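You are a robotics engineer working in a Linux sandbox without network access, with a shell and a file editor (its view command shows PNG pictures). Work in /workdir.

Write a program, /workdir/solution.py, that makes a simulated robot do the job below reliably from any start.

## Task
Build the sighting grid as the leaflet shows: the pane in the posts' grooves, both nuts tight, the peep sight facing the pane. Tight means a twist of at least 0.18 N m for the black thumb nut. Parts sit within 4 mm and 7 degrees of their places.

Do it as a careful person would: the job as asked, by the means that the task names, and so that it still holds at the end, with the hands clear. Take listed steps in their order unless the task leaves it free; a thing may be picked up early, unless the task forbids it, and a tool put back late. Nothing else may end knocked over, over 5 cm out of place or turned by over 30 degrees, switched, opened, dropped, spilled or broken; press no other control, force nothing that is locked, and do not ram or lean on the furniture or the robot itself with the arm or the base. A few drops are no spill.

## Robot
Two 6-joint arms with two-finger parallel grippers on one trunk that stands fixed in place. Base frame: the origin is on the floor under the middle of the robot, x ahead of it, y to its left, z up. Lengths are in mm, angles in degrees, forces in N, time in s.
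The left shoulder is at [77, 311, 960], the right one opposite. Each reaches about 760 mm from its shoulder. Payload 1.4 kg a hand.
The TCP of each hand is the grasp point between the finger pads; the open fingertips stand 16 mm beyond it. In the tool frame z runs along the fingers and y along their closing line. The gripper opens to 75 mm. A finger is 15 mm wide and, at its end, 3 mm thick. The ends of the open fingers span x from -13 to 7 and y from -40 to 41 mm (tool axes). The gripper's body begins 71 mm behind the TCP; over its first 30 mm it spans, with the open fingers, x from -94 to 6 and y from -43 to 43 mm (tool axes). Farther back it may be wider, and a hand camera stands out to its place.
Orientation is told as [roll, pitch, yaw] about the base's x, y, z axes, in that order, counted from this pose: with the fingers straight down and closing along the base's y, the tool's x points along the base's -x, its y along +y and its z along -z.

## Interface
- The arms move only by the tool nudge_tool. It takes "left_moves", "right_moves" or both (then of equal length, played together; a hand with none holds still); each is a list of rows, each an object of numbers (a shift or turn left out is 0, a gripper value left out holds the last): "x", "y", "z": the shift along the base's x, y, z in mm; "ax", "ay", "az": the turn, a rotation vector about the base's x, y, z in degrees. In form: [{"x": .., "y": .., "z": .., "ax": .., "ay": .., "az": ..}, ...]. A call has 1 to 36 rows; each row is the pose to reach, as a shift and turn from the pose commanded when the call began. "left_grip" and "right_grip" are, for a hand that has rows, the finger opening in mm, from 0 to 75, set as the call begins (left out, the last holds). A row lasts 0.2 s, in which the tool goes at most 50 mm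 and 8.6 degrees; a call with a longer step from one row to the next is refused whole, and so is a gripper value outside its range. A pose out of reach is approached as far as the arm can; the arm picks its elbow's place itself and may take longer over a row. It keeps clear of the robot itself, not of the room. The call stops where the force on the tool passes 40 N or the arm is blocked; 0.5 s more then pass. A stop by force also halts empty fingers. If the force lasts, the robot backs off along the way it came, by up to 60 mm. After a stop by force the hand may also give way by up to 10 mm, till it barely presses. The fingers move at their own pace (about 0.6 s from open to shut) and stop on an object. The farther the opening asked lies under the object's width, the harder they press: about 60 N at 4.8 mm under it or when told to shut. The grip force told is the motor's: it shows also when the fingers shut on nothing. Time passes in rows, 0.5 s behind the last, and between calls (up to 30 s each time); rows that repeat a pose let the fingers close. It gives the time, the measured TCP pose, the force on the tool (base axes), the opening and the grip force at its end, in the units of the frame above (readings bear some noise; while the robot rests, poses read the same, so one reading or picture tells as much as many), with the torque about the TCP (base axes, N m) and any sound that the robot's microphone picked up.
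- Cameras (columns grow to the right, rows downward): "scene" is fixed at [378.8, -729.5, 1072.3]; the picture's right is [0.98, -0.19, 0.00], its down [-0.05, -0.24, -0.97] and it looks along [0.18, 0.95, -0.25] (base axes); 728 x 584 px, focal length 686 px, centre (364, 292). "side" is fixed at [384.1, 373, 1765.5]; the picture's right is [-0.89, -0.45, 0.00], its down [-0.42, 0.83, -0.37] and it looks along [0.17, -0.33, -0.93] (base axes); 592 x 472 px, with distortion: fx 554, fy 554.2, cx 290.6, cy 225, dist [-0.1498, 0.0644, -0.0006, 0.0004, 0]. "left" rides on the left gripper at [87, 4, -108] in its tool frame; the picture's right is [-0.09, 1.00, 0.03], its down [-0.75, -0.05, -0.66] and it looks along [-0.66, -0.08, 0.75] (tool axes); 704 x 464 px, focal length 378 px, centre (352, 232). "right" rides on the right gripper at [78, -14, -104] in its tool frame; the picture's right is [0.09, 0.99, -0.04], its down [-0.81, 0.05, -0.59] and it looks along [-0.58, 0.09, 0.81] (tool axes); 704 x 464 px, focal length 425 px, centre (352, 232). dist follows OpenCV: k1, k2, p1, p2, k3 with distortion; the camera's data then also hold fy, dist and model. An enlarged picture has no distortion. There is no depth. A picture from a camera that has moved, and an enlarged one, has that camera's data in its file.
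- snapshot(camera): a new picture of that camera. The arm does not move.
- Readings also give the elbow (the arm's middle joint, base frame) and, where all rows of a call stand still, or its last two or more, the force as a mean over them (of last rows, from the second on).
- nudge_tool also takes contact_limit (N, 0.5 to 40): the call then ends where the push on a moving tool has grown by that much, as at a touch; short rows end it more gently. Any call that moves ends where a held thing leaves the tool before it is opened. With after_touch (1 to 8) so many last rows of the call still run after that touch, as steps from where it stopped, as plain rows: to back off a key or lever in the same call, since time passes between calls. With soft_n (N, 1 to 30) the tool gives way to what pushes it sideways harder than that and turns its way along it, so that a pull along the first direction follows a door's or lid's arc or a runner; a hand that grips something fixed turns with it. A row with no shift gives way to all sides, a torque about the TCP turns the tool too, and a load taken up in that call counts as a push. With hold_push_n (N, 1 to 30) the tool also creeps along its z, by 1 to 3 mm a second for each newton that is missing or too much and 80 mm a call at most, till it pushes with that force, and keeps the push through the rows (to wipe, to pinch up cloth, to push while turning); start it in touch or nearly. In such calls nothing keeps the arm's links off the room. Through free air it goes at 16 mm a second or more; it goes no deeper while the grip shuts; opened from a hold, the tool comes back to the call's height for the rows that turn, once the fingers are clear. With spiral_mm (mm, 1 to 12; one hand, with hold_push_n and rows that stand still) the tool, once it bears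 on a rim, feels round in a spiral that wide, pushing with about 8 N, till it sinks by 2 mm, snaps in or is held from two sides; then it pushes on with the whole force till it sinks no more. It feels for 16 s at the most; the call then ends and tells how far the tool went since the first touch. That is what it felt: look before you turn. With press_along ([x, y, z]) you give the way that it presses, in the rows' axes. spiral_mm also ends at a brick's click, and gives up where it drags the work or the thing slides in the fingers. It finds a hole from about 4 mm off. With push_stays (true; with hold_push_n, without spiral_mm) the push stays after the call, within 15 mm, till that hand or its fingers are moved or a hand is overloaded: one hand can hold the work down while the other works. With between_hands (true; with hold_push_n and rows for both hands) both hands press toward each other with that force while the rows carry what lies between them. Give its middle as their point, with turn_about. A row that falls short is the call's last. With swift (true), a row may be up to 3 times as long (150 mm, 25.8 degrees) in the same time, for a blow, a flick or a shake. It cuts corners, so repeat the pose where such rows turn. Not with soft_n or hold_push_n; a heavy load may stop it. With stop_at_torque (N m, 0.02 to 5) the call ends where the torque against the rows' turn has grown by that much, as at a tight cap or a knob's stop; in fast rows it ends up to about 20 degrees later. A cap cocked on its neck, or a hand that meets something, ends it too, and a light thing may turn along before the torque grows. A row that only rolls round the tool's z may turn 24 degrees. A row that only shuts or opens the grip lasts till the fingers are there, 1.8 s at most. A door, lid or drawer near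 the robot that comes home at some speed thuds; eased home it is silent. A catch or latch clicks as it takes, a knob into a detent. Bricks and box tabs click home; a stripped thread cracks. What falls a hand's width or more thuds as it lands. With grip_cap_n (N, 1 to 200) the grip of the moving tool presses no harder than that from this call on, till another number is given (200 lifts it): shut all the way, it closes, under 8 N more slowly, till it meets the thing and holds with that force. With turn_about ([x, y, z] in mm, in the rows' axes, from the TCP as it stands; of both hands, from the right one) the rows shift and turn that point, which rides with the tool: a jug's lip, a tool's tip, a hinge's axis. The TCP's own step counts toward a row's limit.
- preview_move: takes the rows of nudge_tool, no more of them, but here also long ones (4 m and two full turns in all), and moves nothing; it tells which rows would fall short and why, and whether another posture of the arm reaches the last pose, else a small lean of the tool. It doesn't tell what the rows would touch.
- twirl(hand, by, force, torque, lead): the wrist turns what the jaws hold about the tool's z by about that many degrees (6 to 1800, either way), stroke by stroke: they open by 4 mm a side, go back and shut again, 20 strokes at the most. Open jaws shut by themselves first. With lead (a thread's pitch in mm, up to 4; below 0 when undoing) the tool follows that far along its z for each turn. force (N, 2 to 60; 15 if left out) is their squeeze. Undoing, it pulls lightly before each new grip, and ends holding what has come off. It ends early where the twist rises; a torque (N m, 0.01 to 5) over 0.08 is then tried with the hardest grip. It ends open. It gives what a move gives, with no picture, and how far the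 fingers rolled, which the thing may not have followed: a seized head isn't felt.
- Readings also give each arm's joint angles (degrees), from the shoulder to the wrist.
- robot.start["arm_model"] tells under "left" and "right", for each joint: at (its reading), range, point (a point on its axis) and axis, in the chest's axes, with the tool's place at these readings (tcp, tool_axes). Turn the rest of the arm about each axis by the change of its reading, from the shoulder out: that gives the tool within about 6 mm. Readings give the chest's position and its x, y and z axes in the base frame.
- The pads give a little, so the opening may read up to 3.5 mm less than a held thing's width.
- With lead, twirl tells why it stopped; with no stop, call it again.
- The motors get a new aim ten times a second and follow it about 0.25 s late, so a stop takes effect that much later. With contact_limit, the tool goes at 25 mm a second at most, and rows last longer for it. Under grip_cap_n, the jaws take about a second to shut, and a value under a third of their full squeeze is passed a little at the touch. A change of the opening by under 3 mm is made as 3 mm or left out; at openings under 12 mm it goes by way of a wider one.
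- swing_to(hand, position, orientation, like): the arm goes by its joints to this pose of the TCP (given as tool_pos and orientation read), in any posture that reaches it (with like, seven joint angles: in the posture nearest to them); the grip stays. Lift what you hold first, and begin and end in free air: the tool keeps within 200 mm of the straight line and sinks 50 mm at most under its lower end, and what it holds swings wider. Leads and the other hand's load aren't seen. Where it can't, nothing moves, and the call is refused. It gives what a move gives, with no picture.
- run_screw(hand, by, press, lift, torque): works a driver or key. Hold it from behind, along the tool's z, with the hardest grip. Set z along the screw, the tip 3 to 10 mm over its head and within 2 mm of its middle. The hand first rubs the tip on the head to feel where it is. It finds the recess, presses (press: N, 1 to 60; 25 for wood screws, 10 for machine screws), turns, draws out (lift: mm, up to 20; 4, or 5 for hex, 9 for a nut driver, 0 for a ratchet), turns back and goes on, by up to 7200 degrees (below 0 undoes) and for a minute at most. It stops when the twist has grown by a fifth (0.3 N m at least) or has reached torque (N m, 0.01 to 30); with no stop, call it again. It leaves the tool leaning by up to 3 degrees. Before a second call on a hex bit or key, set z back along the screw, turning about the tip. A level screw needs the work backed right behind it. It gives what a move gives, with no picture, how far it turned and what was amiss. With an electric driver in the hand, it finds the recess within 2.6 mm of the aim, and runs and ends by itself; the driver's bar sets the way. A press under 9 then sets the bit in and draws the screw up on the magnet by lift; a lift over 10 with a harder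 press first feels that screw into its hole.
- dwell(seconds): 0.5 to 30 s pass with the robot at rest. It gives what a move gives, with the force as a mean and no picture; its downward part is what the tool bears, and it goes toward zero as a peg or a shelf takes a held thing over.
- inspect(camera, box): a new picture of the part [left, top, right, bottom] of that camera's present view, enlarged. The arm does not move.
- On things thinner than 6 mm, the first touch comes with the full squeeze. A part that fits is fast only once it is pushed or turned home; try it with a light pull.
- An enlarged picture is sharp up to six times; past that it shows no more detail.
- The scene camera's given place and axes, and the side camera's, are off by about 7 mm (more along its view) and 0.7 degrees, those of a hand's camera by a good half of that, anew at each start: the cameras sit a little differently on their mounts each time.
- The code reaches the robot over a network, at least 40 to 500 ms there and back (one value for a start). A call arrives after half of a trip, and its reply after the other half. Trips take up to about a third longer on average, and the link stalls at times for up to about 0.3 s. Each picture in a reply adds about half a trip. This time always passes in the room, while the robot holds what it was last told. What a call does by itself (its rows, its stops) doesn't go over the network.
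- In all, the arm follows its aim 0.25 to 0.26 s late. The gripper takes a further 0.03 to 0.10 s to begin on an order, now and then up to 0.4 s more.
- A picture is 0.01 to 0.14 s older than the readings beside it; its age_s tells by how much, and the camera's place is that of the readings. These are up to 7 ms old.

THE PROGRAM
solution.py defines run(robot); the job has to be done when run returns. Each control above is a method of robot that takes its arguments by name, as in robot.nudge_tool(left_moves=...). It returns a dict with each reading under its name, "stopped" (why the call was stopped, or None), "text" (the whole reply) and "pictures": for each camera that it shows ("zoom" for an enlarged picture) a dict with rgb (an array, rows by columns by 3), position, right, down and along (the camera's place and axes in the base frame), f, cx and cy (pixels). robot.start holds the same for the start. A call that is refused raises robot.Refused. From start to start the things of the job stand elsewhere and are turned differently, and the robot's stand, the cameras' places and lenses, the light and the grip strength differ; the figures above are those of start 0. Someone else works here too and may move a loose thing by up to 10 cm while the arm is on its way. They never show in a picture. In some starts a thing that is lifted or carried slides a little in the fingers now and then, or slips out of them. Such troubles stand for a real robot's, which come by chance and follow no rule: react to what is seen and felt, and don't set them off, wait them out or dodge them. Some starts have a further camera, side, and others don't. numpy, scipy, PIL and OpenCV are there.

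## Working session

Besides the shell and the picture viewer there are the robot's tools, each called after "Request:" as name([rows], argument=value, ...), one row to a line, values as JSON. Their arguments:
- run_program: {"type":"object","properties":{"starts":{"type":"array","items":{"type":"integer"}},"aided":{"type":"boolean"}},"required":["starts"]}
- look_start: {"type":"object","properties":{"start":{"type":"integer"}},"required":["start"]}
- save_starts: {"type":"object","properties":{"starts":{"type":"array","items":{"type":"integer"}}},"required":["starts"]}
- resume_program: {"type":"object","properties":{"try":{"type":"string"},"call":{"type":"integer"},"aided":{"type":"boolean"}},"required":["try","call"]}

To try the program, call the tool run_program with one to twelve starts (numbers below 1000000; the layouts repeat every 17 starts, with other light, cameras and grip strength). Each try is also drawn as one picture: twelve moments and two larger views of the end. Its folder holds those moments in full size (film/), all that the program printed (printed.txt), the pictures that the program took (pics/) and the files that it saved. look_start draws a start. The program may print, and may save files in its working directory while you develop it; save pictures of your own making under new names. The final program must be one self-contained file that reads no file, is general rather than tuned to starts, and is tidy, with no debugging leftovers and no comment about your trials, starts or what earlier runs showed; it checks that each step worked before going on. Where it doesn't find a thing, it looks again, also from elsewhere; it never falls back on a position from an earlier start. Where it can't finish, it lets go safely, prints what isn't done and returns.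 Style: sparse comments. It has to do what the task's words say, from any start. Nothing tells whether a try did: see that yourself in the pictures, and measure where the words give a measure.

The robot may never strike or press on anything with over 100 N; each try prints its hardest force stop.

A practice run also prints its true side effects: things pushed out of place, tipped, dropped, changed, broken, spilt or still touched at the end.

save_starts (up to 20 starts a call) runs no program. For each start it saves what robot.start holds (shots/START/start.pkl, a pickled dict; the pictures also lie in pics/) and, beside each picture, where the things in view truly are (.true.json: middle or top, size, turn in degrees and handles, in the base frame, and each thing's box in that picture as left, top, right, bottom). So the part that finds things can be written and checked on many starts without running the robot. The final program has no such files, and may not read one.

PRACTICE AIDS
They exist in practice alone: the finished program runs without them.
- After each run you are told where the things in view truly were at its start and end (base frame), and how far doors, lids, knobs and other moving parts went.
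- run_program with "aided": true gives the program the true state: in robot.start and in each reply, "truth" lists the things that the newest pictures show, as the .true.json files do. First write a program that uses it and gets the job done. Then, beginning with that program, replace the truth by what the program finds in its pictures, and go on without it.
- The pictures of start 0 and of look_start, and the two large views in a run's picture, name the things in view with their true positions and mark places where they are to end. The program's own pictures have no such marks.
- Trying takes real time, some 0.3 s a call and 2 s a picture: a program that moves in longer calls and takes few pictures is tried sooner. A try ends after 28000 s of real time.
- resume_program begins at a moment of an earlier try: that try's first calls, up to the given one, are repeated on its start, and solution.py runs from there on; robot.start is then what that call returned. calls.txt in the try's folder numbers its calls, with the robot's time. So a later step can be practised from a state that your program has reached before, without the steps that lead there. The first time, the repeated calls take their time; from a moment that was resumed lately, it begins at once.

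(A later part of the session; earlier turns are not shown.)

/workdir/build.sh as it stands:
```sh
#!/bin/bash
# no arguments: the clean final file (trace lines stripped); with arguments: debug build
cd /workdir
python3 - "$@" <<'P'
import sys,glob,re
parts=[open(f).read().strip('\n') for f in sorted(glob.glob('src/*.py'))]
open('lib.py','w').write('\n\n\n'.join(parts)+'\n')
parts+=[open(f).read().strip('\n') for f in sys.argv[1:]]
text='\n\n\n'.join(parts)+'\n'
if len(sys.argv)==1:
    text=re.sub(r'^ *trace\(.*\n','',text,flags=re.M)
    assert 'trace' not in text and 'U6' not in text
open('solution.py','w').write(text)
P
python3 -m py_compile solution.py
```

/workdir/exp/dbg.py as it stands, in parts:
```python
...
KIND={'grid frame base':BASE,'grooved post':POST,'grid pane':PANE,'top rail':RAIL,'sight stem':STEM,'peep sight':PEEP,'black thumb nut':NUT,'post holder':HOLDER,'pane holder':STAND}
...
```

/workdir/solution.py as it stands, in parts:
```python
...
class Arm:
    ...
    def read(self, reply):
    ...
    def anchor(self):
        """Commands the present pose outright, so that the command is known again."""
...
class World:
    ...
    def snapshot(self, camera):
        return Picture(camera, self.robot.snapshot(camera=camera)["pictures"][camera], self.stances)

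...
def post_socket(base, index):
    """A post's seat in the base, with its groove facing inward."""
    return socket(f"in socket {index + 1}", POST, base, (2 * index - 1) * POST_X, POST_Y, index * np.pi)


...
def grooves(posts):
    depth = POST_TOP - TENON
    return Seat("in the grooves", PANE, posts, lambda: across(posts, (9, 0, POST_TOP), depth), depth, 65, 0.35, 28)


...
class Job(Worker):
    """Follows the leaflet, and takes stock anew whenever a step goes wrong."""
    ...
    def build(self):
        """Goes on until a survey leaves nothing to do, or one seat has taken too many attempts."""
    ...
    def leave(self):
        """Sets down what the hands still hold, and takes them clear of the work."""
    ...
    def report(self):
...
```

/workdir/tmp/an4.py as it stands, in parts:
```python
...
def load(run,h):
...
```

```bash
cd /workdir && cat src/50_arm.py | sed -n 1,150p; sed -n 1,50p src/60_world.py
```

```text
class Setback(Exception):
    """A step that did not work."""


class Stopped(Setback):
    """A move that the robot ended early."""


def balls(a, b, count, radius):
    return np.c_[np.linspace(a, b, count), np.full(count, radius)]


class Arm:
    """Moves one soft arm along paths of true joint angles, against the friction of its joints."""

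    STIFFNESS = np.array([80.0, 80.0, 80.0, 10.0, 10.0, 10.0])
    PULSE_GAIN = np.array([1.1, 1.2, 0.9, 0.6, 0.7, 0.75])
    PRELOAD = np.array([0.36, 0, 0, 0, 0, 0]) * DEG
    SUBSETS = np.array(list(itertools.product((0.0, 1.0), repeat=6))[1:])
    LINKS = {1: balls((0, 0, 0), (0, 0, 264), 7, 52),
             2: balls((-25, 0, 40), (0, 0, 252), 7, 52),
             3: np.vstack([balls((-30, 0, 15), (-68, 0, 74), 3, 44), [0, 0, 74, 40]])}

    def __init__(self, robot, side, belief):
        self.robot, self.side = robot, side
        self.chain = Chain(robot.start, side)
        self.joints = Joints(belief, self.chain)
        self.tool = Thing("palm", PALM, self.joints, deviation=spread(1.5, 0.5))
        told = self.told_pose(robot.start)
        self.view = Picture(side, robot.start["pictures"][side])
        self.camera = Frame(belief, self.tool, inv(told) @ self.view.told, spread((2.3, 2.3, 4.8), 0.27))
        self.fingers = {s: Thing("finger", shape, self.tool) for s, shape in FINGERS.items()}
        self.command = self.told_angles(robot.start)
        self.bias, self.drag = np.zeros(6), np.zeros(6)
        self.other, self.load, self.lost, self.grip, self.adrift = None, None, False, 75.0, False
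        self.read(robot.start)

    def told_pose(self, reply):
        turn = Rotation.from_euler("xyz", reply[self.side + "_orientation"], degrees=True)
        return pose(reply[self.side + "_tool_pos"], turn.as_matrix() @ FINGERS_DOWN)

    def told_angles(self, reply):
        return self.chain.inverse(self.told_pose(reply))[0]

    def read(self, reply):
        q = self.chain.from_readings(reply[self.side + "_joint angles"])
        noise = spread(0.105, 0.058)
        J = self.chain.jacobian(q) / noise[:, None]
        error = step_between(self.chain.forward(q), self.told_pose(reply)) / noise
        q = q + np.linalg.solve(J.T @ J + np.eye(6) / noise[3] ** 2, J.T @ error)
        self.reply = reply
        self.stance = q, self.joints.causes(q, self.command - q), reply[self.side + "_opening"]

    @property
    def stance(self):
        return self.joints.read, self.joints.present, self.opening

    @stance.setter
    def stance(self, stance):
        self.joints.read, self.joints.present, self.opening = stance
        for side, finger in self.fingers.items():
            finger.local = pose((0, side * self.opening / 2, 0))

    @property
    def q(self):
        return self.joints.q

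    @property
    def T(self):
        return self.tool.T

    def forward(self, q):
        return self.joints.mount @ self.chain.forward(q) @ self.tool.local

    def inverse(self, T):
        return self.chain.inverse(inv(self.joints.mount) @ T @ inv(self.tool.local))

    def hand(self, opening):
        """Balls (x, y, z, radius) that fill the hand, in the tool's frame."""
        camera, half = self.camera.local[:3, 3], opening / 2
        finger = np.vstack([balls((5.5, 1.5, 14.5), (-3.5, 1.5, 14.5), 3, 1.5),
                            balls((5, 2.3, 8), (4.5, 3, -8), 4, 2.3),
                            balls((-8, 2, 9), (-42, 2, -38), 8, 2.0),
                            balls((1, 6, -20), (0, 17, -50), 4, 6.0),
                            balls((-50, 7, -50), (-88, 7, -60), 4, 7.0)]) + [0, half, 0, 0]
        width = max(28, half + 12)
        return np.vstack([finger, finger * [1, -1, 1, 1],
                          *(balls((x, -width, -75), (x, width, -75), 5, 19) for x in (-84, -57, -30, -4)),
                          balls((-44, 0, -100), (-44, 0, -170), 4, 35), [-82, 0, -102, 20],
                          balls((0, 0, -125), camera - (10, 0, 15), 6, 9), np.r_[camera - (-3, 0, 4), 17]])

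    def body(self, q, opening):
        """Centres and radii of the balls of the links and then of the hand."""
        F = self.joints.mount @ self.chain.frames(q)
        parts = [(F[..., link, :, :], b) for link, b in self.LINKS.items()]
        parts.append((F[..., 6, :, :] @ self.tool.local, self.hand(opening)))
        return np.concatenate([apply(T, b[:, :3]) for T, b in parts], -2), np.concatenate([b[:, 3] for _, b in parts])

    def rows_needed(self, path, mm, degrees):
        F = self.chain.forward(path)
        turn = norm(log_rot(F[1:, :3, :3] @ np.swapaxes(F[:-1, :3, :3], 1, 2)))
        return np.maximum.reduce([norm(np.diff(F[:, :3, 3], axis=0)) / mm, turn / (degrees * DEG),
                                  np.abs(np.diff(path, axis=0)).max(1) / (1.5 * degrees * DEG)])

    def play(self, commands, **options):
        """Sends commands for the motors, one to a row."""
        path = np.clip(np.vstack([self.command, commands]), self.chain.low + DEG, self.chain.high - DEG)
        path[0] = self.command
        counts = np.maximum(np.ceil(self.rows_needed(path, 47, 24 if "swift" in options else 8.4)), 1).astype(int)
        path = np.vstack([np.linspace(a, b, n + 1)[1:] for a, b, n in zip(path, path[1:], counts)])
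        for first in range(0, len(path), 36):
            part, origin = path[first:first + 36], self.chain.forward(self.command)
            rows = [dict(zip(("x", "y", "z", "ax", "ay", "az"), (step_between(origin, T) / spread(1, 1)).tolist()))
                    for T in self.chain.forward(part)]
            try:
                reply = self.robot.nudge_tool(**{self.side + "_moves": rows}, **options)
            except self.robot.Refused as refusal:
                raise Setback(f"a move of the {self.side} arm was refused ({refusal})") from refusal
            self.command = part[-1]
            self.read(reply)
            if reply["stopped"] or "out of reach" in reply["text"]:
                trace("ANCHOR", reply["stopped"], [line for line in reply["text"].split("\n") if "reach" in line])
                self.command, self.adrift = self.told_angles(reply), True
            if self.adrift:
                self.anchor()
            if reply["stopped"]:
                # A stop sets the idle arm's command to its measured pose, too.
                self.other.command = self.other.told_angles(reply)
                self.lost = self.lost or "left the tool" in reply["stopped"]
                raise Stopped(f"the {self.side} arm was {reply['stopped']}")

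    def anchor(self):
        """Commands the present pose outright, so that the command is known again."""
        here = self.reply
        with contextlib.suppress(self.robot.Refused):
            reply = self.robot.swing_to(hand=self.side, position=here[self.side + "_tool_pos"],
                                        orientation=here[self.side + "_orientation"], like=here[self.side + "_joint angles"])
            self.command, self.adrift = self.told_angles(here), False
            self.read(reply)

    def band(self, q):
        """The middle and half the width of the band of commands that leave the joints at rest at q."""
        weight = self.joints.weight(q)
        middle = self.joints.to_reading(q) - DEG * weight * [0, 0.032, 0.02, 0.11, 0, 0]
        return middle, DEG * ([0.56, 0.25, 0.55, 0.82, 0.72, 0.7] + np.abs(weight) * [0, 0.135, 0.075, 0, 0, 0]) + self.drag

    def glide(self, path, speed=28.0, turn=6.5, wait=0, settle=2, press=(0, 0, 0), relax=True, **options):
        """Follows a path at speed mm and turn degrees a row, leading each joint by what it would trail."""
        path = np.vstack([self.q, path])
        path = np.vstack([np.linspace(a, b, 2 + int(norm(b - a) / 0.1))[:-1] for a, b in zip(path, path[1:])] + [path[-1]])
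class World:
    """What the robot knows of its cameras, its arms and the things on the table."""

    def __init__(self, robot):
        self.robot, self.rng, self.belief = robot, np.random.default_rng(0), Belief()
        self.table = Frame(self.belief, None, pose((0, 0, 740)), spread((10, 10, 15), (0, 0, 1)))
        self.arms = [Arm(robot, side, self.belief) for side in ("left", "right")]
        self.views = {name: Picture(name, robot.start["pictures"][name])
                      for name in ("scene", "side") if name in robot.start["pictures"]}
        self.fixed = list(self.views)
        self.cameras = {name: Frame(self.belief, None, view.told, spread((4.2, 4.2, 8.5), 0.48))
                        for name, view in self.views.items()}
        for arm, other in itertools.permutations(self.arms):
            self.views[arm.side], self.cameras[arm.side], arm.other = arm.view, arm.camera, other
        self.things = []
        self.clutter = None

    def put(self, thing, T, deviation, parent=None):
        """Takes a thing to be near a pose."""
        thing.assume(parent or self.table, T, deviation, pose(at(T, thing.shape.middle * (1, 1, 0))))
        if thing not in self.things:
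            self.things.append(thing)

    def forget(self, *things):
        self.things = [thing for thing in self.things if thing not in things]

    @property
    def resting(self):
        return [thing for thing in self.things if all(thing is not arm.load for arm in self.arms)]

    @property
    def stances(self):
        return [arm.stance for arm in self.arms]

    @contextlib.contextmanager
    def recalled(self, picture):
        """The frame of a picture's camera, with the arms as they stood for it."""
        now = self.stances
        for arm, stance in zip(self.arms, picture.stances):
            arm.stance = stance
        try:
            yield self.cameras[picture.camera]
        finally:
            for arm, stance in zip(self.arms, now):
                arm.stance = stance

    def eye(self, picture):
        with self.recalled(picture) as camera:
            return camera.T
```

```bash
cd /workdir && cat > exp/edge.py <<'E'
class Proxy:
    def __init__(self, robot, start): self._r, self.start = robot, start
    def __getattr__(self, k): return getattr(self._r, k)
def run(robot):
    start = dict(robot.start); start.update(robot.dwell(seconds=1)); pics = {}
    for c in ('scene', 'side', 'left', 'right'):
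        with contextlib.suppress(Exception):
            r = robot.snapshot(camera=c); pics[c] = r['pictures'][c]
            if c == 'scene': print([(x['name'], x['centre'], x['tilt']) for x in r.get('truth', ()) if x['name'] in KIND])
    start['pictures'] = pics
    if 'arm_model' not in start: start['arm_model'] = pickle.load(open('/workdir/shots/0/start.pkl', 'rb'))['arm_model']
    job = Job(Proxy(robot, start)); w = job.world
    for arm in w.arms:
        arm.anchor(); arm.grip = arm.opening
    posts = job.parts[:2]
    for i, p in enumerate(posts): p.seat = post_socket(job.base, i)
    job.parts[2].seat = grooves(posts)
    job.build(); job.leave(); print(job.report())
E
./build.sh exp/dbg.py exp/edge.py
```

```text
(no output)
```

Request:
resume_program(try="057_start3001", call=420, aided=true)

```text
start 3001: the program ran to its end; ended at 1795 s after 480 calls; force stops 0; side effects: none; picture: runs/059_start3001/film.png
truly, at the start (base frame, mm): grid frame base middle [476.0, -81.0, 758.0], turned -106.0 degrees; grooved post middle [432.0, 87.0, 829.0], turned -95.0 degrees; grooved post middle [492.0, 71.0, 829.0], turned 173.0 degrees; grid pane middle [540.0, -270.0, 805.0], turned 7.0 degrees; top rail middle [339.0, 108.0, 754.0], turned -102.0 degrees; sight stem middle [636.0, -76.0, 773.0], turned 64.0 degrees; peep sight middle [697.0, 195.0, 769.0], turned 11.0 degrees; black thumb nut middle [379.0, -325.0, 755.0], turned 143.0 degrees; black thumb nut middle [398.0, -233.0, 755.0], turned -34.0 degrees; post holder middle [492.0, 71.0, 757.0], turned -105.0 degrees; thick thumb middle [476.0, 329.0, 775.0], turned -71.0 degrees; pane holder middle [539.0, -268.0, 759.0], turned -83.0 degrees; prism arm middle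 [381.0, -400.0, 761.0], turned -138.0 degrees; wooden palm middle [592.0, 349.0, 794.0], turned -151.0 degrees; brass column middle [551.0, -390.0, 824.0], turned -62.0 degrees; column holder middle [551.0, -390.0, 761.0], turned -62.0 degrees
truly, at the end (base frame, mm): grid frame base middle [476.0, -81.0, 758.0], turned -106.0 degrees; grooved post middle [543.0, -23.0, 830.0], turned -108.0 degrees; grooved post middle [502.0, -166.0, 830.0], turned 71.0 degrees; grid pane middle [522.0, -94.0, 823.0], turned 74.0 degrees; top rail middle [523.0, -95.0, 886.0], turned -106.0 degrees; sight stem middle [426.0, -66.0, 779.0], turned 74.0 degrees; peep sight middle [426.0, -66.0, 817.0], turned -105.0 degrees; black thumb nut middle [502.0, -166.0, 902.0], turned 105.0 degrees; black thumb nut middle [543.0, -23.0, 902.0], turned -45.0 degrees; prism arm middle [381.0, -400.0, 761.0], turned -138.0 degrees; brass column middle [551.0, -390.0, 824.0], turned -62.0 degrees; thick thumb middle [476.0, 329.0, 775.0], turned -71.0 degrees; lucida board middle [437.0, -621.0, 775.0], turned -80.0 degrees; column holder middle [551.0, -390.0, 761.0], turned -62.0 degrees; wrist stand middle [538.0, 475.0, 778.0], turned -69.0 degrees; long finger joint middle [539.0, 593.0, 782.0], turned -99.0 degrees
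[('grid frame base', [476.0, -81.0, 758.0], 0), ('grooved post', [543.0, -24.0, 830.0], 0), ('grooved post', [502.0, -166.0, 830.0], 0), ('grid pane', [522.0, -95.0, 823.0], 0), ('top rail', [364.0, 76.0, 759.0], 90), ('sight stem', [636.0, -76.0, 773.0], 0), ('peep sight', [697.0, 195.0, 769.0], 0), ('black thumb nut', [379.0, -325.0, 755.0], 0), ('black thumb nut', [398.0, -233.0, 755.0], 0)]
The sighting grid is built and both nuts are tight. rss 342
```

```bash
cd /workdir && grep -E "=====|SETBACK|SURVEY|TOWED|RESULT|opening|STEP" runs/059_start3001/trace.txt | cut -c1-200; ./build.sh; cmp solution.py bak/solution058.py && echo clean; cp -r src bak/src059; sync
```

```text
  539 SURVEY [] base 2/0 0 1 1 1 1 2 2 1 1 1 2
  539 STEP 1 clock 850.6
  557 ===== lay right [353.62  80.22 758.04] [350.   100.   745.17] 2.4
  575 opening 13.9 35.7
  587 TOWED [350.83  98.43 745.21] 90
  587 STEP 2 clock 917.6
  587 ===== rail on the posts right 1.0 tilt 40 clock 917.6
  593 opening 23.3 35.5
  629 RESULT rail [-0.05  0.58  0.47 -0.12 -0.3  -0.11] [0.38 0.29]
  629 STEP 3 clock 963.6
  630 ===== nut on stud 1 right 0.7 tilt 49 clock 963.6
  639 opening 25.0 23.1
  681 RESULT nut [-0.05 -0.93  0.18  0.75 -1.37  0.04] [0.14 0.14]
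  681 STEP 4 clock 1022.3
  681 ===== screw right tilt 45 arc 120 clock 1022.3
 1001 STEP 5 clock 1327.5
 1002 ===== nut on stud 2 right 0.6 tilt 39 clock 1327.5
 1013 opening 24.6 23.1
 1056 RESULT nut [-0.23 -0.63 -0.17  0.67 -1.56  0.14] [-0.15 -0.15]
 1056 STEP 6 clock 1380.4
 1056 ===== screw right tilt 5 arc 225 clock 1380.4
 1311 STEP 7 clock 1602.1
 1311 ===== stem in the base right 0.7 tilt 50 clock 1602.1
 1320 opening 17.4 21.2
 1363 RESULT stem [ 0.24  0.09  0.58 -0.14 -0.15  0.26] [0.6  0.58]
 1363 STEP 8 clock 1649.8
 1363 ===== peep sight on the stem left 1.7 tilt 50 clock 1649.8
 1380 opening 17.8 24.2
 1445 RESULT peep sight [ 0.59 -0.91 -0.43  1.55  0.54  0.42] [-0.45 -0.38]
 1483 SURVEY [] base 2/0 0 1 1 2 2 2 2 1 1 1 1
clean
```

View /workdir/runs/059_start3001/film.png

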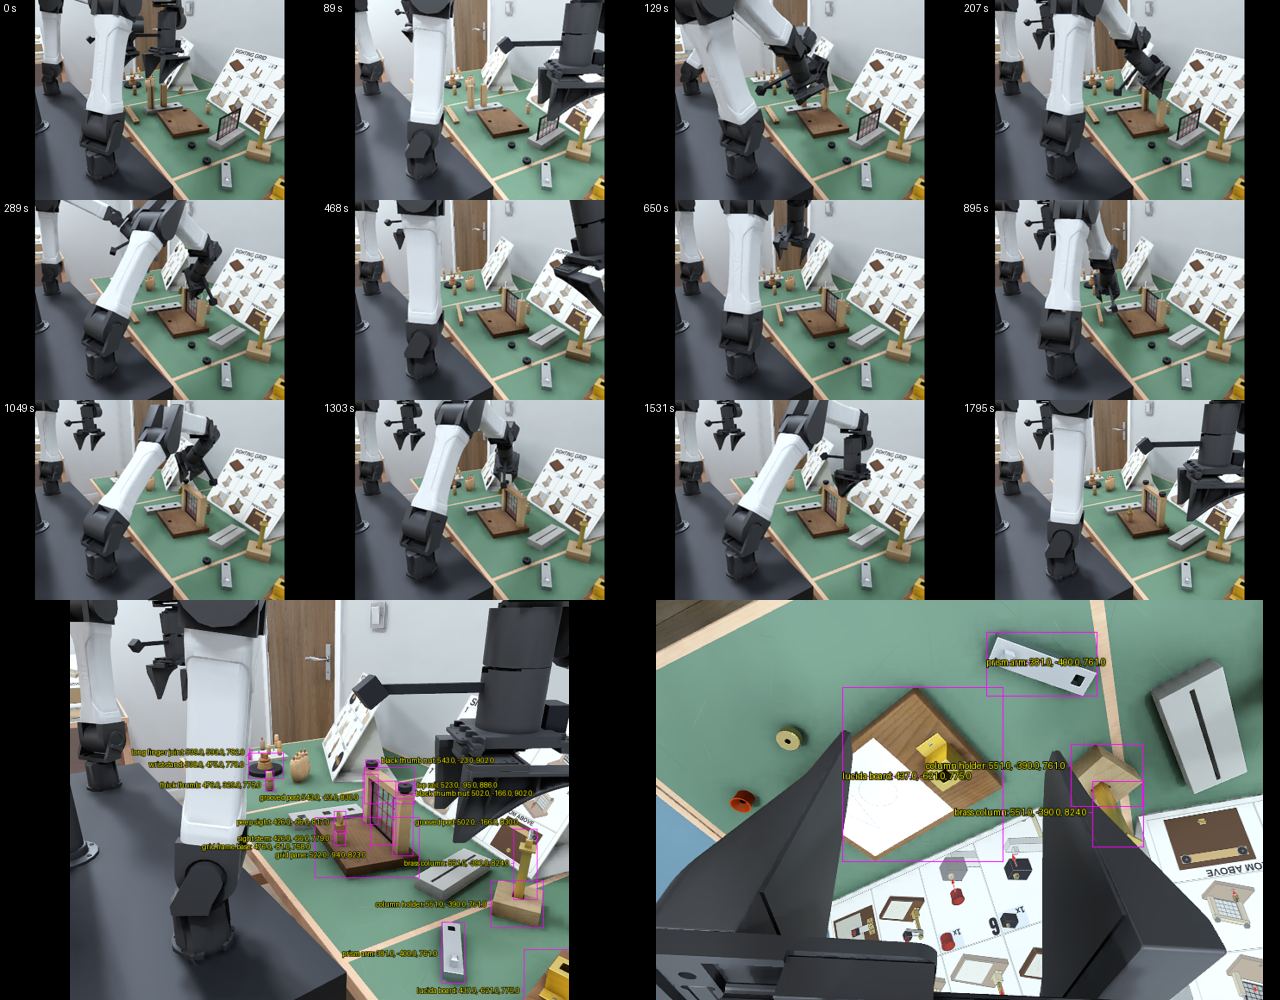

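```bash
cd /workdir && grep -n "#" solution.py | cut -c1-170; echo; grep -n -E "open\(|pickle|import os|imwrite|truth|print\(|sleep" solution.py | cut -c1-140; echo; awk 'length>135' solution.py | wc -l; python3 -m pyflakes solution.py 2>/dev/null; python3 - <<'P'
import ast,re
src=open('solution.py').read(); t=ast.parse(src)
names=[n.name for n in ast.walk(t) if isinstance(n,(ast.FunctionDef,ast.ClassDef))]
names+=[x.id for n in ast.walk(t) if isinstance(n,ast.Assign) for tg in n.targets for x in ast.walk(tg) if isinstance(x,ast.Name) and x.id.isupper()]
print([n for n in set(names) if not n.startswith('__') and len(re.findall(r'\b'+n+r'\b',src))<2])
P
cat src/85_screw.py
```

```text
872:                # A stop sets the idle arm's command to its measured pose, too.
1279:        # One belief that suits all pictures at once serves the search, but strains what is learnt of the arms.
1374:        # Wide things that show no top are the leaflets, which lean back.
1420:        # The robot keeps off its trunk by its own readings, which differ from the true angles.
1522:            # A peep sight that lies flat is stood up by the disc's rim, or else moved by its block.
1733:# What may have become of a load: mm sunk, mm slid about, degrees of unseen play in the arm, and how unlikely that is.

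2530:                print(f"Setback: {setback}.")
2559:    print(job.report())

0
[]
class Screwing:
    """Runs a thumb nut down its stud in strokes of a tilted hand, and tightens it."""

    STEP = 5 * DEG
    TWIST = 0.22
    SEATED = POST_TOP + RAIL_HEIGHT - STUD_TOP
    RAISED = np.array([0, -5, 0, 0, 0, 0]) * DEG

    def __init__(self, worker, nut):
        self.worker, self.world, self.nut, self.post = worker, worker.world, nut, nut.seat.hosts[0]
        ways = [self.stroke(arm, tilt * DEG) for arm in self.world.arms for tilt in range(0, 61, 5)]
        _, self.arm, self.grasps = max(ways, key=lambda way: way[0])
        if len(self.grasps) < 6:
            raise Setback(f"no hand has room to turn the {nut.name}")

    def stroke(self, arm, tilt):
        """The best unbroken clockwise run of grasps with this tilt, and its merit."""
        grasps = np.array([grasp(0, 4.5, -azimuth, tilt) for azimuth in np.arange(0, 3.5 * np.pi, self.STEP)])
        q, cost = strain(arm, shifted(self.nut.T, np.outer((2, -self.gap), UP))[:, None] @ grasps)
        space, cost = Space(self.world, arm, [self.nut, self.post], True), cost.max(0)
        cost[space.clearance(q[1], 48) < 1.5] = np.inf
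        best = 0.0, arm, []
        for limit in (1.8, 2.4, 3.5, 6):
            runs, count = ndimage.label(cost < limit)
            for run in (grasps[runs == k + 1][1:-1] for k in range(count)):
                best = max(best, (len(run) * np.cos(tilt / 1.5) / (2 + limit), arm, run), key=lambda way: way[0])
        return best

    def path(self, rise):
        return self.arm.inverse(upright(*self.nut.place + rise * UP, yaw_of(self.nut.T)) @ self.grasps)[0]

    @property
    def gap(self):
        return self.nut.seat.heights(self.nut)[0] - self.SEATED

    def look(self):
        self.nut.loosen(spread((0.1, 0.1, 0.6), (0.2, 0.2, 0)))
        self.worker.unsettle(self.post)
        pictures = [self.world.snapshot(self.arm.side)]
        self.world.fit(pictures, self.nut, self.post, *(thing for thing in self.world.things if thing.shape in (RAIL, BASE)))
        if self.world.agreement(pictures, self.nut) < 0.2:
            self.worker.expect(self.worker.pictures_of(self.arm, self.nut.middle, 80), self.nut)

    def turn(self):
        """Makes one stroke, and tells whether the twist rose."""
        try:
            self.arm.glide(self.path(-0.5)[1:], turn=7.5, wait=5, settle=0, stop_at_torque=0.15, **self.arm.gripping(0, 20))
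        except Stopped as stop:
            return "torque" in str(stop)
        return False

    def go_back(self, first):
        path = self.path(1)
        here = norm(path - self.arm.q).argmin()
        way = path[np.linspace(here, first, abs(here - first) + 1).round().astype(int)]
        self.arm.glide(way, 40, 13, wait=3, settle=1, swift=True, **self.arm.gripping(48))
        self.look()

    def nudge(self, first, press):
        """Turns on slowly by a few steps, and tells the twist that the motors then give."""
        self.arm.glide(self.path(0)[first + 1:first + 4], turn=1.5, wait=3, settle=5, press=-press * UP, relax=False)
        twist = self.arm.twist(self.nut.place)
        trace(" nudge", press, round(twist, 2), self.arm.reply[self.arm.side + "_ft_torque"], self.arm.reply[self.arm.side + "_gripper_force"])
        self.arm.relax()
        self.go_back(first)
        return twist

    def tighten(self):
        """Turns with a firm grip, bearing down to hold the base, until the twist is well over that of the empty hand."""
        first, twists = len(self.grasps) // 3, []
        self.go_back(first)
        friction = self.nudge(first, 0)
        for _ in range(4):
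            self.arm.jaws(0, 52)
            if not 22 < self.arm.opening < 28:
                raise Setback(f"the fingers missed the {self.nut.name}")
            twists.append(self.nudge(first, 9) - friction)
            if len(twists) > 1 and np.mean(twists[-2:]) > self.TWIST:
                return True
        return False

    def run(self):
        worker, arm, tries = self.worker, self.arm, 3
        trace("===== screw", arm.side, "tilt", int(np.arccos(-self.grasps[0][2, 2]) / DEG + .5), "arc", len(self.grasps) * 5, "clock", arm.reply["clock"])
        worker.park(arm.other)
        worker.travel(arm, self.path(0)[0] + self.RAISED, 48)
        self.world.locate(arm)
        arm.glide(self.path(0)[0] + np.outer((0.8, 0), self.RAISED), 10)
        for _ in range(int(10 * 2 * np.pi / (self.STEP * (len(self.grasps) - 1)))):
            resisted = self.turn()
            trace(" stroke", resisted, round(self.gap, 1), arm.opening, arm.reply[arm.side + "_ft_torque"])
            if self.gap < (4 if resisted else -0.5):
                if self.tighten():
                    arm.glide([arm.q + self.RAISED], 12)
                    worker.unsettle(self.post.parent, by=4)
                    self.world.fit(worker.pictures_of(arm, self.post.middle, 350), *self.world.resting)
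                    return
                if not (tries := tries - resisted):
                    break
            self.go_back(0)
        raise Setback(f"the {self.nut.name} doesn't get tight")
```

Request:
run_program(starts=[3010,3011,3012,3013,3014,3015,3016,3017,3018,3019])

```text
start 3010: the program ran to its end; ended at 1098 s after 623 calls; force stops 0; side effects: none; picture: runs/060_start3010/film.png
truly, at the start (base frame, mm): grid frame base middle [432.0, 0.0, 747.0], turned -97.0 degrees; grooved post middle [365.0, 156.0, 819.0], turned 165.0 degrees; grooved post middle [427.0, 152.0, 819.0], turned 9.0 degrees; grid pane middle [448.0, -192.0, 794.0], turned -16.0 degrees; top rail middle [263.0, -72.0, 744.0], turned -90.0 degrees; sight stem middle [257.0, 134.0, 763.0], turned 79.0 degrees; peep sight middle [230.0, 59.0, 758.0], turned -57.0 degrees; black thumb nut middle [342.0, -300.0, 744.0], turned 54.0 degrees; black thumb nut middle [228.0, -233.0, 744.0], turned -17.0 degrees; pane holder middle [448.0, -190.0, 748.0], turned -106.0 degrees; post holder middle [427.0, 152.0, 747.0], turned -93.0 degrees; brass column middle [451.0, -377.0, 813.0], turned -85.0 degrees; wooden palm middle [454.0, 304.0, 784.0], turned -126.0 degrees; column holder middle [451.0, -377.0, 750.0], turned -85.0 degrees; prism arm middle [257.0, -380.0, 751.0], turned -130.0 degrees; thick thumb middle [280.0, 362.0, 764.0], turned -73.0 degrees
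truly, at the end (base frame, mm): grid frame base middle [431.0, 0.0, 747.0], turned -98.0 degrees; grooved post middle [489.0, 67.0, 820.0], turned -100.0 degrees; grooved post middle [469.0, -79.0, 820.0], turned 79.0 degrees; grid pane middle [479.0, -6.0, 812.0], turned 83.0 degrees; top rail middle [480.0, -6.0, 876.0], turned -98.0 degrees; sight stem middle [380.0, 7.0, 769.0], turned 173.0 degrees; peep sight middle [380.0, 7.0, 806.0], turned -99.0 degrees; black thumb nut middle [469.0, -79.0, 891.0], turned 8.0 degrees; black thumb nut middle [489.0, 67.0, 891.0], turned 64.0 degrees; thick thumb middle [280.0, 362.0, 764.0], turned -73.0 degrees; prism arm middle [257.0, -380.0, 751.0], turned -130.0 degrees; brass column middle [451.0, -377.0, 813.0], turned -85.0 degrees; wrist stand middle [328.0, 510.0, 767.0], turned -78.0 degrees; column holder middle [451.0, -377.0, 750.0], turned -85.0 degrees; lucida board middle [406.0, -591.0, 764.0], turned -96.0 degrees; wooden palm middle [454.0, 304.0, 784.0], turned -126.0 degrees
The sighting grid is built and both nuts are tight.

start 3011: the program ran to its end; ended at 1059 s after 588 calls; force stops 0; side effects: none; picture: runs/060_start3011/film.png
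truly, at the start (base frame, mm): grid frame base middle [411.0, 34.0, 757.0], turned -90.0 degrees; grooved post middle [462.0, -119.0, 828.0], turned -168.0 degrees; grooved post middle [405.0, -144.0, 828.0], turned -66.0 degrees; grid pane middle [473.0, 188.0, 804.0], turned 169.0 degrees; top rail middle [239.0, 134.0, 753.0], turned -82.0 degrees; sight stem middle [457.0, 285.0, 772.0], turned 122.0 degrees; peep sight middle [227.0, 264.0, 768.0], turned -80.0 degrees; black thumb nut middle [242.0, -100.0, 754.0], turned 42.0 degrees; black thumb nut middle [229.0, -42.0, 754.0], turned -146.0 degrees; post holder middle [405.0, -144.0, 756.0], turned 114.0 degrees; thick thumb middle [375.0, 384.0, 774.0], turned -134.0 degrees; pane holder middle [473.0, 186.0, 758.0], turned 79.0 degrees; wooden palm middle [420.0, 417.0, 793.0], turned -69.0 degrees; brass column middle [423.0, -297.0, 823.0], turned -39.0 degrees; column holder middle [423.0, -297.0, 760.0], turned -39.0 degrees; prism arm middle [261.0, -343.0, 760.0], turned -78.0 degrees
truly, at the end (base frame, mm): grid frame base middle [411.0, 34.0, 757.0], turned -90.0 degrees; grooved post middle [459.0, 107.0, 830.0], turned -93.0 degrees; grooved post middle [459.0, -40.0, 830.0], turned 87.0 degrees; grid pane middle [459.0, 34.0, 822.0], turned 90.0 degrees; top rail middle [459.0, 34.0, 885.0], turned -91.0 degrees; sight stem middle [359.0, 34.0, 778.0], turned 90.0 degrees; peep sight middle [358.0, 34.0, 816.0], turned -90.0 degrees; black thumb nut middle [459.0, 107.0, 901.0], turned 133.0 degrees; black thumb nut middle [459.0, -40.0, 901.0], turned 52.0 degrees; thick thumb middle [375.0, 384.0, 774.0], turned -134.0 degrees; wooden palm middle [420.0, 417.0, 793.0], turned -69.0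 degrees; prism arm middle [261.0, -343.0, 760.0], turned -78.0 degrees; lucida board middle [341.0, -533.0, 774.0], turned -68.0 degrees; brass column middle [423.0, -297.0, 823.0], turned -39.0 degrees; wrist stand middle [386.0, 599.0, 777.0], turned -97.0 degrees; column holder middle [423.0, -297.0, 760.0], turned -39.0 degrees
The sighting grid is built and both nuts are tight.

start 3012: the program ran to its end; ended at 1197 s after 640 calls; force stops 0; side effects: none; picture: runs/060_start3012/film.png
truly, at the start (base frame, mm): grid frame base middle [370.0, 143.0, 752.0], turned -89.0 degrees; grooved post middle [469.0, -97.0, 823.0], turned -126.0 degrees; grooved post middle [419.0, -60.0, 823.0], turned 66.0 degrees; grid pane middle [330.0, 298.0, 799.0], turned 176.0 degrees; top rail middle [218.0, 142.0, 748.0], turned -85.0 degrees; sight stem middle [369.0, 355.0, 767.0], turned 40.0 degrees; peep sight middle [223.0, 341.0, 762.0], turned 115.0 degrees; black thumb nut middle [175.0, 119.0, 749.0], turned 167.0 degrees; black thumb nut middle [267.0, -72.0, 749.0], turned 112.0 degrees; pane holder middle [330.0, 296.0, 753.0], turned 86.0 degrees; post holder middle [419.0, -60.0, 751.0], turned 54.0 degrees; wooden palm middle [402.0, 452.0, 788.0], turned -91.0 degrees; brass column middle [409.0, -214.0, 818.0], turned -58.0 degrees; column holder middle [409.0, -214.0, 755.0], turned -58.0 degrees; prism arm middle [233.0, -255.0, 755.0], turned -51.0 degrees; thick thumb middle [355.0, 527.0, 769.0], turned -102.0 degrees
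truly, at the end (base frame, mm): grid frame base middle [370.0, 143.0, 752.0], turned -89.0 degrees; grooved post middle [416.0, 218.0, 824.0], turned -91.0 degrees; grooved post middle [419.0, 70.0, 824.0], turned 88.0 degrees; grid pane middle [417.0, 145.0, 817.0], turned 92.0 degrees; top rail middle [418.0, 145.0, 880.0], turned 92.0 degrees; sight stem middle [318.0, 142.0, 773.0], turned -89.0 degrees; peep sight middle [317.0, 142.0, 810.0], turned 91.0 degrees; black thumb nut middle [419.0, 70.0, 896.0], turned -151.0 degrees; black thumb nut middle [416.0, 218.0, 896.0], turned 175.0 degrees; wooden palm middle [402.0, 452.0, 788.0], turned -91.0 degrees; thick thumb middle [355.0, 527.0, 769.0], turned -102.0 degrees; lucida board middle [380.0, -442.0, 769.0], turned -68.0 degrees; pane holder middle [330.0, 297.0, 753.0], turned 86.0 degrees; prism arm middle [233.0, -255.0, 755.0], turned -51.0 degrees; brass column middle [409.0, -214.0, 818.0], turned -58.0 degrees; column holder middle [409.0, -214.0, 755.0], turned -58.0 degrees
The sighting grid is built and both nuts are tight.

start 3013: the program ran to its end; ended at 1489 s after 732 calls; force stops 0; side effects: none; picture: runs/060_start3013/film.png
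truly, at the start (base frame, mm): grid frame base middle [542.0, -91.0, 753.0], turned -104.0 degrees; grooved post middle [464.0, 97.0, 824.0], turned 82.0 degrees; grooved post middle [526.0, 88.0, 824.0], turned -86.0 degrees; grid pane middle [447.0, -271.0, 800.0], turned 4.0 degrees; top rail middle [346.0, -53.0, 749.0], turned -127.0 degrees; sight stem middle [369.0, 63.0, 768.0], turned 169.0 degrees; peep sight middle [319.0, 110.0, 764.0], turned -149.0 degrees; black thumb nut middle [455.0, -385.0, 750.0], turned -87.0 degrees; black thumb nut middle [381.0, -178.0, 750.0], turned -159.0 degrees; pane holder middle [447.0, -269.0, 754.0], turned -86.0 degrees; post holder middle [526.0, 88.0, 752.0], turned -98.0 degrees; thick thumb middle [505.0, 304.0, 770.0], turned -126.0 degrees; wooden palm middle [578.0, 305.0, 789.0], turned -121.0 degrees; prism arm middle [374.0, -430.0, 756.0], turned -125.0 degrees; wrist stand middle [532.0, 405.0, 773.0], turned -86.0 degrees; brass column middle [565.0, -436.0, 819.0], turned -96.0 degrees
truly, at the end (base frame, mm): grid frame base middle [542.0, -91.0, 753.0], turned -104.0 degrees; grooved post middle [571.0, -175.0, 825.0], turned 73.0 degrees; grooved post middle [607.0, -31.0, 825.0], turned -107.0 degrees; grid pane middle [589.0, -103.0, 818.0], turned 76.0 degrees; top rail middle [588.0, -104.0, 881.0], turned -104.0 degrees; sight stem middle [492.0, -78.0, 774.0], turned 76.0 degrees; peep sight middle [491.0, -78.0, 812.0], turned -104.0 degrees; black thumb nut middle [571.0, -175.0, 897.0], turned -60.0 degrees; black thumb nut middle [607.0, -31.0, 897.0], turned 155.0 degrees; prism arm middle [374.0, -430.0, 756.0], turned -125.0 degrees; thick thumb middle [505.0, 304.0, 770.0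], turned -126.0 degrees; pane holder middle [447.0, -269.0, 754.0], turned -86.0 degrees; brass column middle [565.0, -436.0, 819.0], turned -96.0 degrees; wrist stand middle [532.0, 405.0, 773.0], turned -86.0 degrees; lucida board middle [459.0, -647.0, 770.0], turned -82.0 degrees; long finger joint middle [558.0, 574.0, 777.0], turned -104.0 degrees
Setback: the nut is not where it was.
The sighting grid is built and both nuts are tight.

start 3014: the program ran to its end; ended at 1171 s after 642 calls; force stops 0; side effects: none; picture: runs/060_start3014/film.png
truly, at the start (base frame, mm): grid frame base middle [484.0, -19.0, 742.0], turned 84.0 degrees; grooved post middle [432.0, 143.0, 814.0], turned -167.0 degrees; grooved post middle [494.0, 144.0, 814.0], turned -167.0 degrees; grid pane middle [561.0, -221.0, 789.0], turned -34.0 degrees; top rail middle [362.0, -21.0, 739.0], turned -97.0 degrees; sight stem middle [289.0, 165.0, 758.0], turned 36.0 degrees; peep sight middle [503.0, 199.0, 753.0], turned 19.0 degrees; black thumb nut middle [353.0, -212.0, 739.0], turned 76.0 degrees; black thumb nut middle [390.0, -290.0, 739.0], turned -73.0 degrees; thick thumb middle [404.0, 292.0, 759.0], turned -134.0 degrees; post holder middle [494.0, 144.0, 742.0], turned -89.0 degrees; wooden palm middle [524.0, 296.0, 779.0], turned -134.0 degrees; brass column middle [523.0, -349.0, 808.0], turned -137.0 degrees; pane holder middle [562.0, -220.0, 743.0], turned -124.0 degrees; column holder middle [523.0, -349.0, 745.0], turned -137.0 degrees; prism arm middle [317.0, -436.0, 746.0], turned -43.0 degrees
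truly, at the end (base frame, mm): grid frame base middle [480.0, -21.0, 742.0], turned 82.0 degrees; grooved post middle [422.0, -87.0, 815.0], turned 79.0 degrees; grooved post middle [444.0, 59.0, 815.0], turned -101.0 degrees; grid pane middle [433.0, -13.0, 807.0], turned 82.0 degrees; top rail middle [433.0, -14.0, 871.0], turned -98.0 degrees; sight stem middle [532.0, -28.0, 764.0], turned -10.0 degrees; peep sight middle [532.0, -28.0, 801.0], turned 80.0 degrees; black thumb nut middle [422.0, -87.0, 886.0], turned 40.0 degrees; black thumb nut middle [444.0, 59.0, 886.0], turned -20.0 degrees; prism arm middle [317.0, -436.0, 746.0], turned -43.0 degrees; thick thumb middle [404.0, 292.0, 759.0], turned -134.0 degrees; brass column middle [523.0, -349.0, 808.0], turned -137.0 degrees; lucida board middle [452.0, -594.0, 759.0], turned -56.0 degrees; column holder middle [523.0, -349.0, 745.0], turned -137.0 degrees; wooden palm middle [524.0, 296.0, 779.0], turned -134.0 degrees; long finger joint middle [470.0, 676.0, 767.0], turned -110.0 degrees
The sighting grid is built and both nuts are tight.

start 3015: the program ran to its end; ended at 1552 s after 829 calls; force stops 0; side effects: none; picture: runs/060_start3015/film.png
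truly, at the start (base frame, mm): grid frame base middle [551.0, 4.0, 754.0], turned -106.0 degrees; grooved post middle [428.0, -218.0, 825.0], turned 168.0 degrees; grooved post middle [485.0, -244.0, 825.0], turned 66.0 degrees; grid pane middle [535.0, 181.0, 801.0], turned -5.0 degrees; top rail middle [424.0, -57.0, 750.0], turned -101.0 degrees; sight stem middle [328.0, 117.0, 769.0], turned 69.0 degrees; peep sight middle [508.0, 260.0, 764.0], turned -132.0 degrees; black thumb nut middle [316.0, -95.0, 751.0], turned 119.0 degrees; black thumb nut middle [314.0, -235.0, 751.0], turned 85.0 degrees; post holder middle [485.0, -244.0, 753.0], turned -114.0 degrees; prism arm middle [348.0, -376.0, 757.0], turned -76.0 degrees; pane holder middle [535.0, 183.0, 755.0], turned -95.0 degrees; brass column middle [546.0, -406.0, 820.0], turned -108.0 degrees; column holder middle [546.0, -406.0, 757.0], turned -108.0 degrees; thick thumb middle [449.0, 408.0, 771.0], turned -36.0 degrees; wooden palm middle [583.0, 389.0, 790.0], turned -80.0 degrees
truly, at the end (base frame, mm): grid frame base middle [551.0, 3.0, 754.0], turned -107.0 degrees; grooved post middle [618.0, 61.0, 826.0], turned -109.0 degrees; grooved post middle [576.0, -81.0, 826.0], turned 70.0 degrees; grid pane middle [598.0, -10.0, 819.0], turned 74.0 degrees; top rail middle [597.0, -10.0, 882.0], turned -107.0 degrees; sight stem middle [501.0, 19.0, 775.0], turned 73.0 degrees; peep sight middle [501.0, 18.0, 812.0], turned -105.0 degrees; black thumb nut middle [618.0, 61.0, 898.0], turned 148.0 degrees; black thumb nut middle [576.0, -81.0, 898.0], turned 11.0 degrees; prism arm middle [348.0, -376.0, 757.0], turned -76.0 degrees; thick thumb middle [449.0, 408.0, 771.0], turned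 -36.0 degrees; brass column middle [546.0, -406.0, 820.0], turned -108.0 degrees; lucida board middle [460.0, -578.0, 771.0], turned -51.0 degrees; column holder middle [546.0, -406.0, 757.0], turned -108.0 degrees; post holder middle [481.0, -239.0, 753.0], turned -114.0 degrees; wooden palm middle [583.0, 389.0, 790.0], turned -80.0 degrees
Setback: the stem doesn't go in the base.
The sighting grid is built and both nuts are tight.

start 3016: the program ran to its end; ended at 1159 s after 584 calls; force stops 0; side effects: none; picture: runs/060_start3016/film.png
truly, at the start (base frame, mm): grid frame base middle [396.0, 36.0, 754.0], turned -88.0 degrees; grooved post middle [296.0, 198.0, 826.0], turned 118.0 degrees; grooved post middle [351.0, 227.0, 826.0], turned 128.0 degrees; grid pane middle [369.0, -145.0, 801.0], turned 18.0 degrees; top rail middle [227.0, -53.0, 751.0], turned -92.0 degrees; sight stem middle [502.0, -51.0, 770.0], turned -175.0 degrees; peep sight middle [237.0, 108.0, 765.0], turned -130.0 degrees; black thumb nut middle [281.0, -18.0, 751.0], turned -54.0 degrees; black thumb nut middle [509.0, -119.0, 751.0], turned 70.0 degrees; post holder middle [351.0, 227.0, 754.0], turned -62.0 degrees; thick thumb middle [332.0, 343.0, 771.0], turned -38.0 degrees; pane holder middle [368.0, -143.0, 755.0], turned -72.0 degrees; wooden palm middle [464.0, 356.0, 791.0], turned -59.0 degrees; brass column middle [429.0, -377.0, 820.0], turned -101.0 degrees; prism arm middle [240.0, -384.0, 758.0], turned -23.0 degrees; column holder middle [429.0, -377.0, 757.0], turned -101.0 degrees
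truly, at the end (base frame, mm): grid frame base middle [397.0, 36.0, 754.0], turned -88.0 degrees; grooved post middle [442.0, 112.0, 827.0], turned -91.0 degrees; grooved post middle [447.0, -36.0, 827.0], turned 89.0 degrees; grid pane middle [444.0, 38.0, 819.0], turned 92.0 degrees; top rail middle [444.0, 38.0, 883.0], turned -89.0 degrees; sight stem middle [344.0, 35.0, 776.0], turned 2.0 degrees; peep sight middle [344.0, 35.0, 813.0], turned -88.0 degrees; black thumb nut middle [442.0, 112.0, 898.0], turned 14.0 degrees; black thumb nut middle [447.0, -36.0, 898.0], turned 38.0 degrees; brass column middle [429.0, -377.0, 820.0], turned -101.0 degrees; prism arm middle [240.0, -384.0, 758.0], turned -23.0 degrees; thick thumb middle [332.0, 343.0, 771.0], turned -38.0 degrees; wrist stand middle [357.0, 575.0, 774.0], turned -117.0 degrees; column holder middle [429.0, -377.0, 757.0], turned -101.0 degrees; lucida board middle [412.0, -565.0, 771.0], turned -85.0 degrees; wooden palm middle [464.0, 356.0, 791.0], turned -59.0 degrees
The sighting grid is built and both nuts are tight.

start 3017: the program ran to its end; ended at 1182 s after 619 calls; force stops 0; side effects: none; picture: runs/060_start3017/film.png
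truly, at the start (base frame, mm): grid frame base middle [435.0, 157.0, 757.0], turned -69.0 degrees; grooved post middle [307.0, 272.0, 829.0], turned 39.0 degrees; grooved post middle [356.0, 310.0, 829.0], turned 140.0 degrees; grid pane middle [512.0, -34.0, 804.0], turned 14.0 degrees; top rail middle [342.0, -89.0, 754.0], turned -88.0 degrees; sight stem middle [556.0, 451.0, 773.0], turned 173.0 degrees; peep sight middle [582.0, 232.0, 768.0], turned 8.0 degrees; black thumb nut middle [408.0, -76.0, 754.0], turned 164.0 degrees; black thumb nut middle [323.0, 41.0, 754.0], turned 74.0 degrees; post holder middle [356.0, 310.0, 757.0], turned -52.0 degrees; pane holder middle [511.0, -32.0, 758.0], turned -76.0 degrees; brass column middle [519.0, -178.0, 823.0], turned -28.0 degrees; prism arm middle [395.0, -283.0, 761.0], turned -68.0 degrees; column holder middle [519.0, -178.0, 760.0], turned -28.0 degrees; thick thumb middle [305.0, 540.0, 774.0], turned -103.0 degrees; wooden palm middle [525.0, 541.0, 794.0], turned -87.0 degrees
truly, at the end (base frame, mm): grid frame base middle [435.0, 157.0, 757.0], turned -69.0 degrees; grooved post middle [453.0, 243.0, 830.0], turned -72.0 degrees; grooved post middle [506.0, 105.0, 830.0], turned 108.0 degrees; grid pane middle [479.0, 175.0, 822.0], turned -69.0 degrees; top rail middle [480.0, 175.0, 886.0], turned -69.0 degrees; sight stem middle [386.0, 139.0, 779.0], turned 110.0 degrees; peep sight middle [386.0, 138.0, 816.0], turned -69.0 degrees; black thumb nut middle [506.0, 105.0, 901.0], turned 148.0 degrees; black thumb nut middle [453.0, 243.0, 901.0], turned 98.0 degrees; thick thumb middle [305.0, 540.0, 774.0], turned -103.0 degrees; post holder middle [355.0, 311.0, 757.0], turned -52.0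 degrees; prism arm middle [395.0, -283.0, 761.0], turned -68.0 degrees; wooden palm middle [526.0, 543.0, 794.0], turned -82.0 degrees; wrist stand middle [442.0, 685.0, 777.0], turned -95.0 degrees; brass column middle [519.0, -178.0, 823.0], turned -28.0 degrees; lucida board middle [595.0, -389.0, 774.0], turned -63.0 degrees
The sighting grid is built and both nuts are tight.

start 3018: the program ran to its end; ended at 1214 s after 685 calls; force stops 0; side effects: none; picture: runs/060_start3018/film.png
truly, at the start (base frame, mm): grid frame base middle [476.0, -81.0, 747.0], turned -106.0 degrees; grooved post middle [432.0, 87.0, 819.0], turned -95.0 degrees; grooved post middle [492.0, 71.0, 819.0], turned 173.0 degrees; grid pane middle [540.0, -270.0, 794.0], turned 7.0 degrees; top rail middle [339.0, 108.0, 744.0], turned -102.0 degrees; sight stem middle [636.0, -76.0, 763.0], turned 64.0 degrees; peep sight middle [697.0, 195.0, 758.0], turned 11.0 degrees; black thumb nut middle [379.0, -325.0, 744.0], turned 143.0 degrees; black thumb nut middle [398.0, -233.0, 744.0], turned -34.0 degrees; post holder middle [492.0, 71.0, 747.0], turned -105.0 degrees; thick thumb middle [476.0, 329.0, 764.0], turned -71.0 degrees; pane holder middle [539.0, -268.0, 748.0], turned -83.0 degrees; prism arm middle [381.0, -400.0, 751.0], turned -138.0 degrees; brass column middle [551.0, -390.0, 813.0], turned -62.0 degrees; wooden palm middle [592.0, 349.0, 784.0], turned -151.0 degrees; column holder middle [551.0, -390.0, 750.0], turned -62.0 degrees
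truly, at the end (base frame, mm): grid frame base middle [476.0, -81.0, 747.0], turned -106.0 degrees; grooved post middle [543.0, -24.0, 820.0], turned -107.0 degrees; grooved post middle [501.0, -165.0, 820.0], turned 71.0 degrees; grid pane middle [522.0, -94.0, 812.0], turned 74.0 degrees; top rail middle [523.0, -96.0, 876.0], turned -106.0 degrees; sight stem middle [427.0, -66.0, 769.0], turned 75.0 degrees; peep sight middle [427.0, -66.0, 806.0], turned -104.0 degrees; black thumb nut middle [501.0, -165.0, 891.0], turned 105.0 degrees; black thumb nut middle [543.0, -24.0, 891.0], turned -36.0 degrees; prism arm middle [381.0, -400.0, 751.0], turned -138.0 degrees; brass column middle [551.0, -390.0, 813.0], turned -62.0 degrees; thick thumb middle [476.0, 329.0, 764.0], turned -71.0 degrees; lucida board middle [437.0, -621.0, 764.0], turned -80.0 degrees; column holder middle [551.0, -390.0, 750.0], turned -62.0 degrees; wrist stand middle [538.0, 475.0, 767.0], turned -69.0 degrees; long finger joint middle [539.0, 593.0, 772.0], turned -99.0 degrees
The sighting grid is built and both nuts are tight.

start 3019: the program ran to its end; ended at 1259 s after 651 calls; force stops 0; side effects: none; picture: runs/060_start3019/film.png
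truly, at the start (base frame, mm): grid frame base middle [457.0, -3.0, 755.0], turned -95.0 degrees; grooved post middle [486.0, -189.0, 826.0], turned -65.0 degrees; grooved post middle [427.0, -207.0, 826.0], turned -80.0 degrees; grid pane middle [490.0, 176.0, 802.0], turned 169.0 degrees; top rail middle [326.0, -8.0, 751.0], turned -101.0 degrees; sight stem middle [390.0, 237.0, 770.0], turned 176.0 degrees; peep sight middle [574.0, 46.0, 766.0], turned 22.0 degrees; black thumb nut middle [267.0, -18.0, 752.0], turned 97.0 degrees; black thumb nut middle [314.0, -124.0, 752.0], turned -87.0 degrees; post holder middle [427.0, -207.0, 754.0], turned 107.0 degrees; brass column middle [430.0, -356.0, 821.0], turned -74.0 degrees; column holder middle [430.0, -356.0, 758.0], turned -74.0 degrees; pane holder middle [490.0, 174.0, 756.0], turned 79.0 degrees; prism arm middle [313.0, -395.0, 758.0], turned -102.0 degrees; wooden palm middle [476.0, 350.0, 791.0], turned -93.0 degrees; thick thumb middle [387.0, 438.0, 772.0], turned -131.0 degrees
truly, at the end (base frame, mm): grid frame base middle [457.0, -3.0, 755.0], turned -95.0 degrees; grooved post middle [498.0, -81.0, 827.0], turned 82.0 degrees; grooved post middle [511.0, 67.0, 827.0], turned -98.0 degrees; grid pane middle [504.0, -7.0, 820.0], turned 85.0 degrees; top rail middle [504.0, -6.0, 883.0], turned -95.0 degrees; sight stem middle [404.0, 2.0, 776.0], turned 175.0 degrees; peep sight middle [404.0, 1.0, 814.0], turned 83.0 degrees; black thumb nut middle [511.0, 67.0, 899.0], turned 145.0 degrees; black thumb nut middle [498.0, -81.0, 899.0], turned -159.0 degrees; prism arm middle [313.0, -395.0, 758.0], turned -102.0 degrees; brass column middle [430.0, -356.0, 821.0], turned -74.0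 degrees; thick thumb middle [387.0, 438.0, 772.0], turned -131.0 degrees; column holder middle [430.0, -356.0, 758.0], turned -74.0 degrees; wooden palm middle [476.0, 350.0, 791.0], turned -93.0 degrees; wrist stand middle [423.0, 582.0, 775.0], turned -34.0 degrees; lucida board middle [460.0, -572.0, 772.0], turned -70.0 degrees
The sighting grid is built and both nuts are tight.
```

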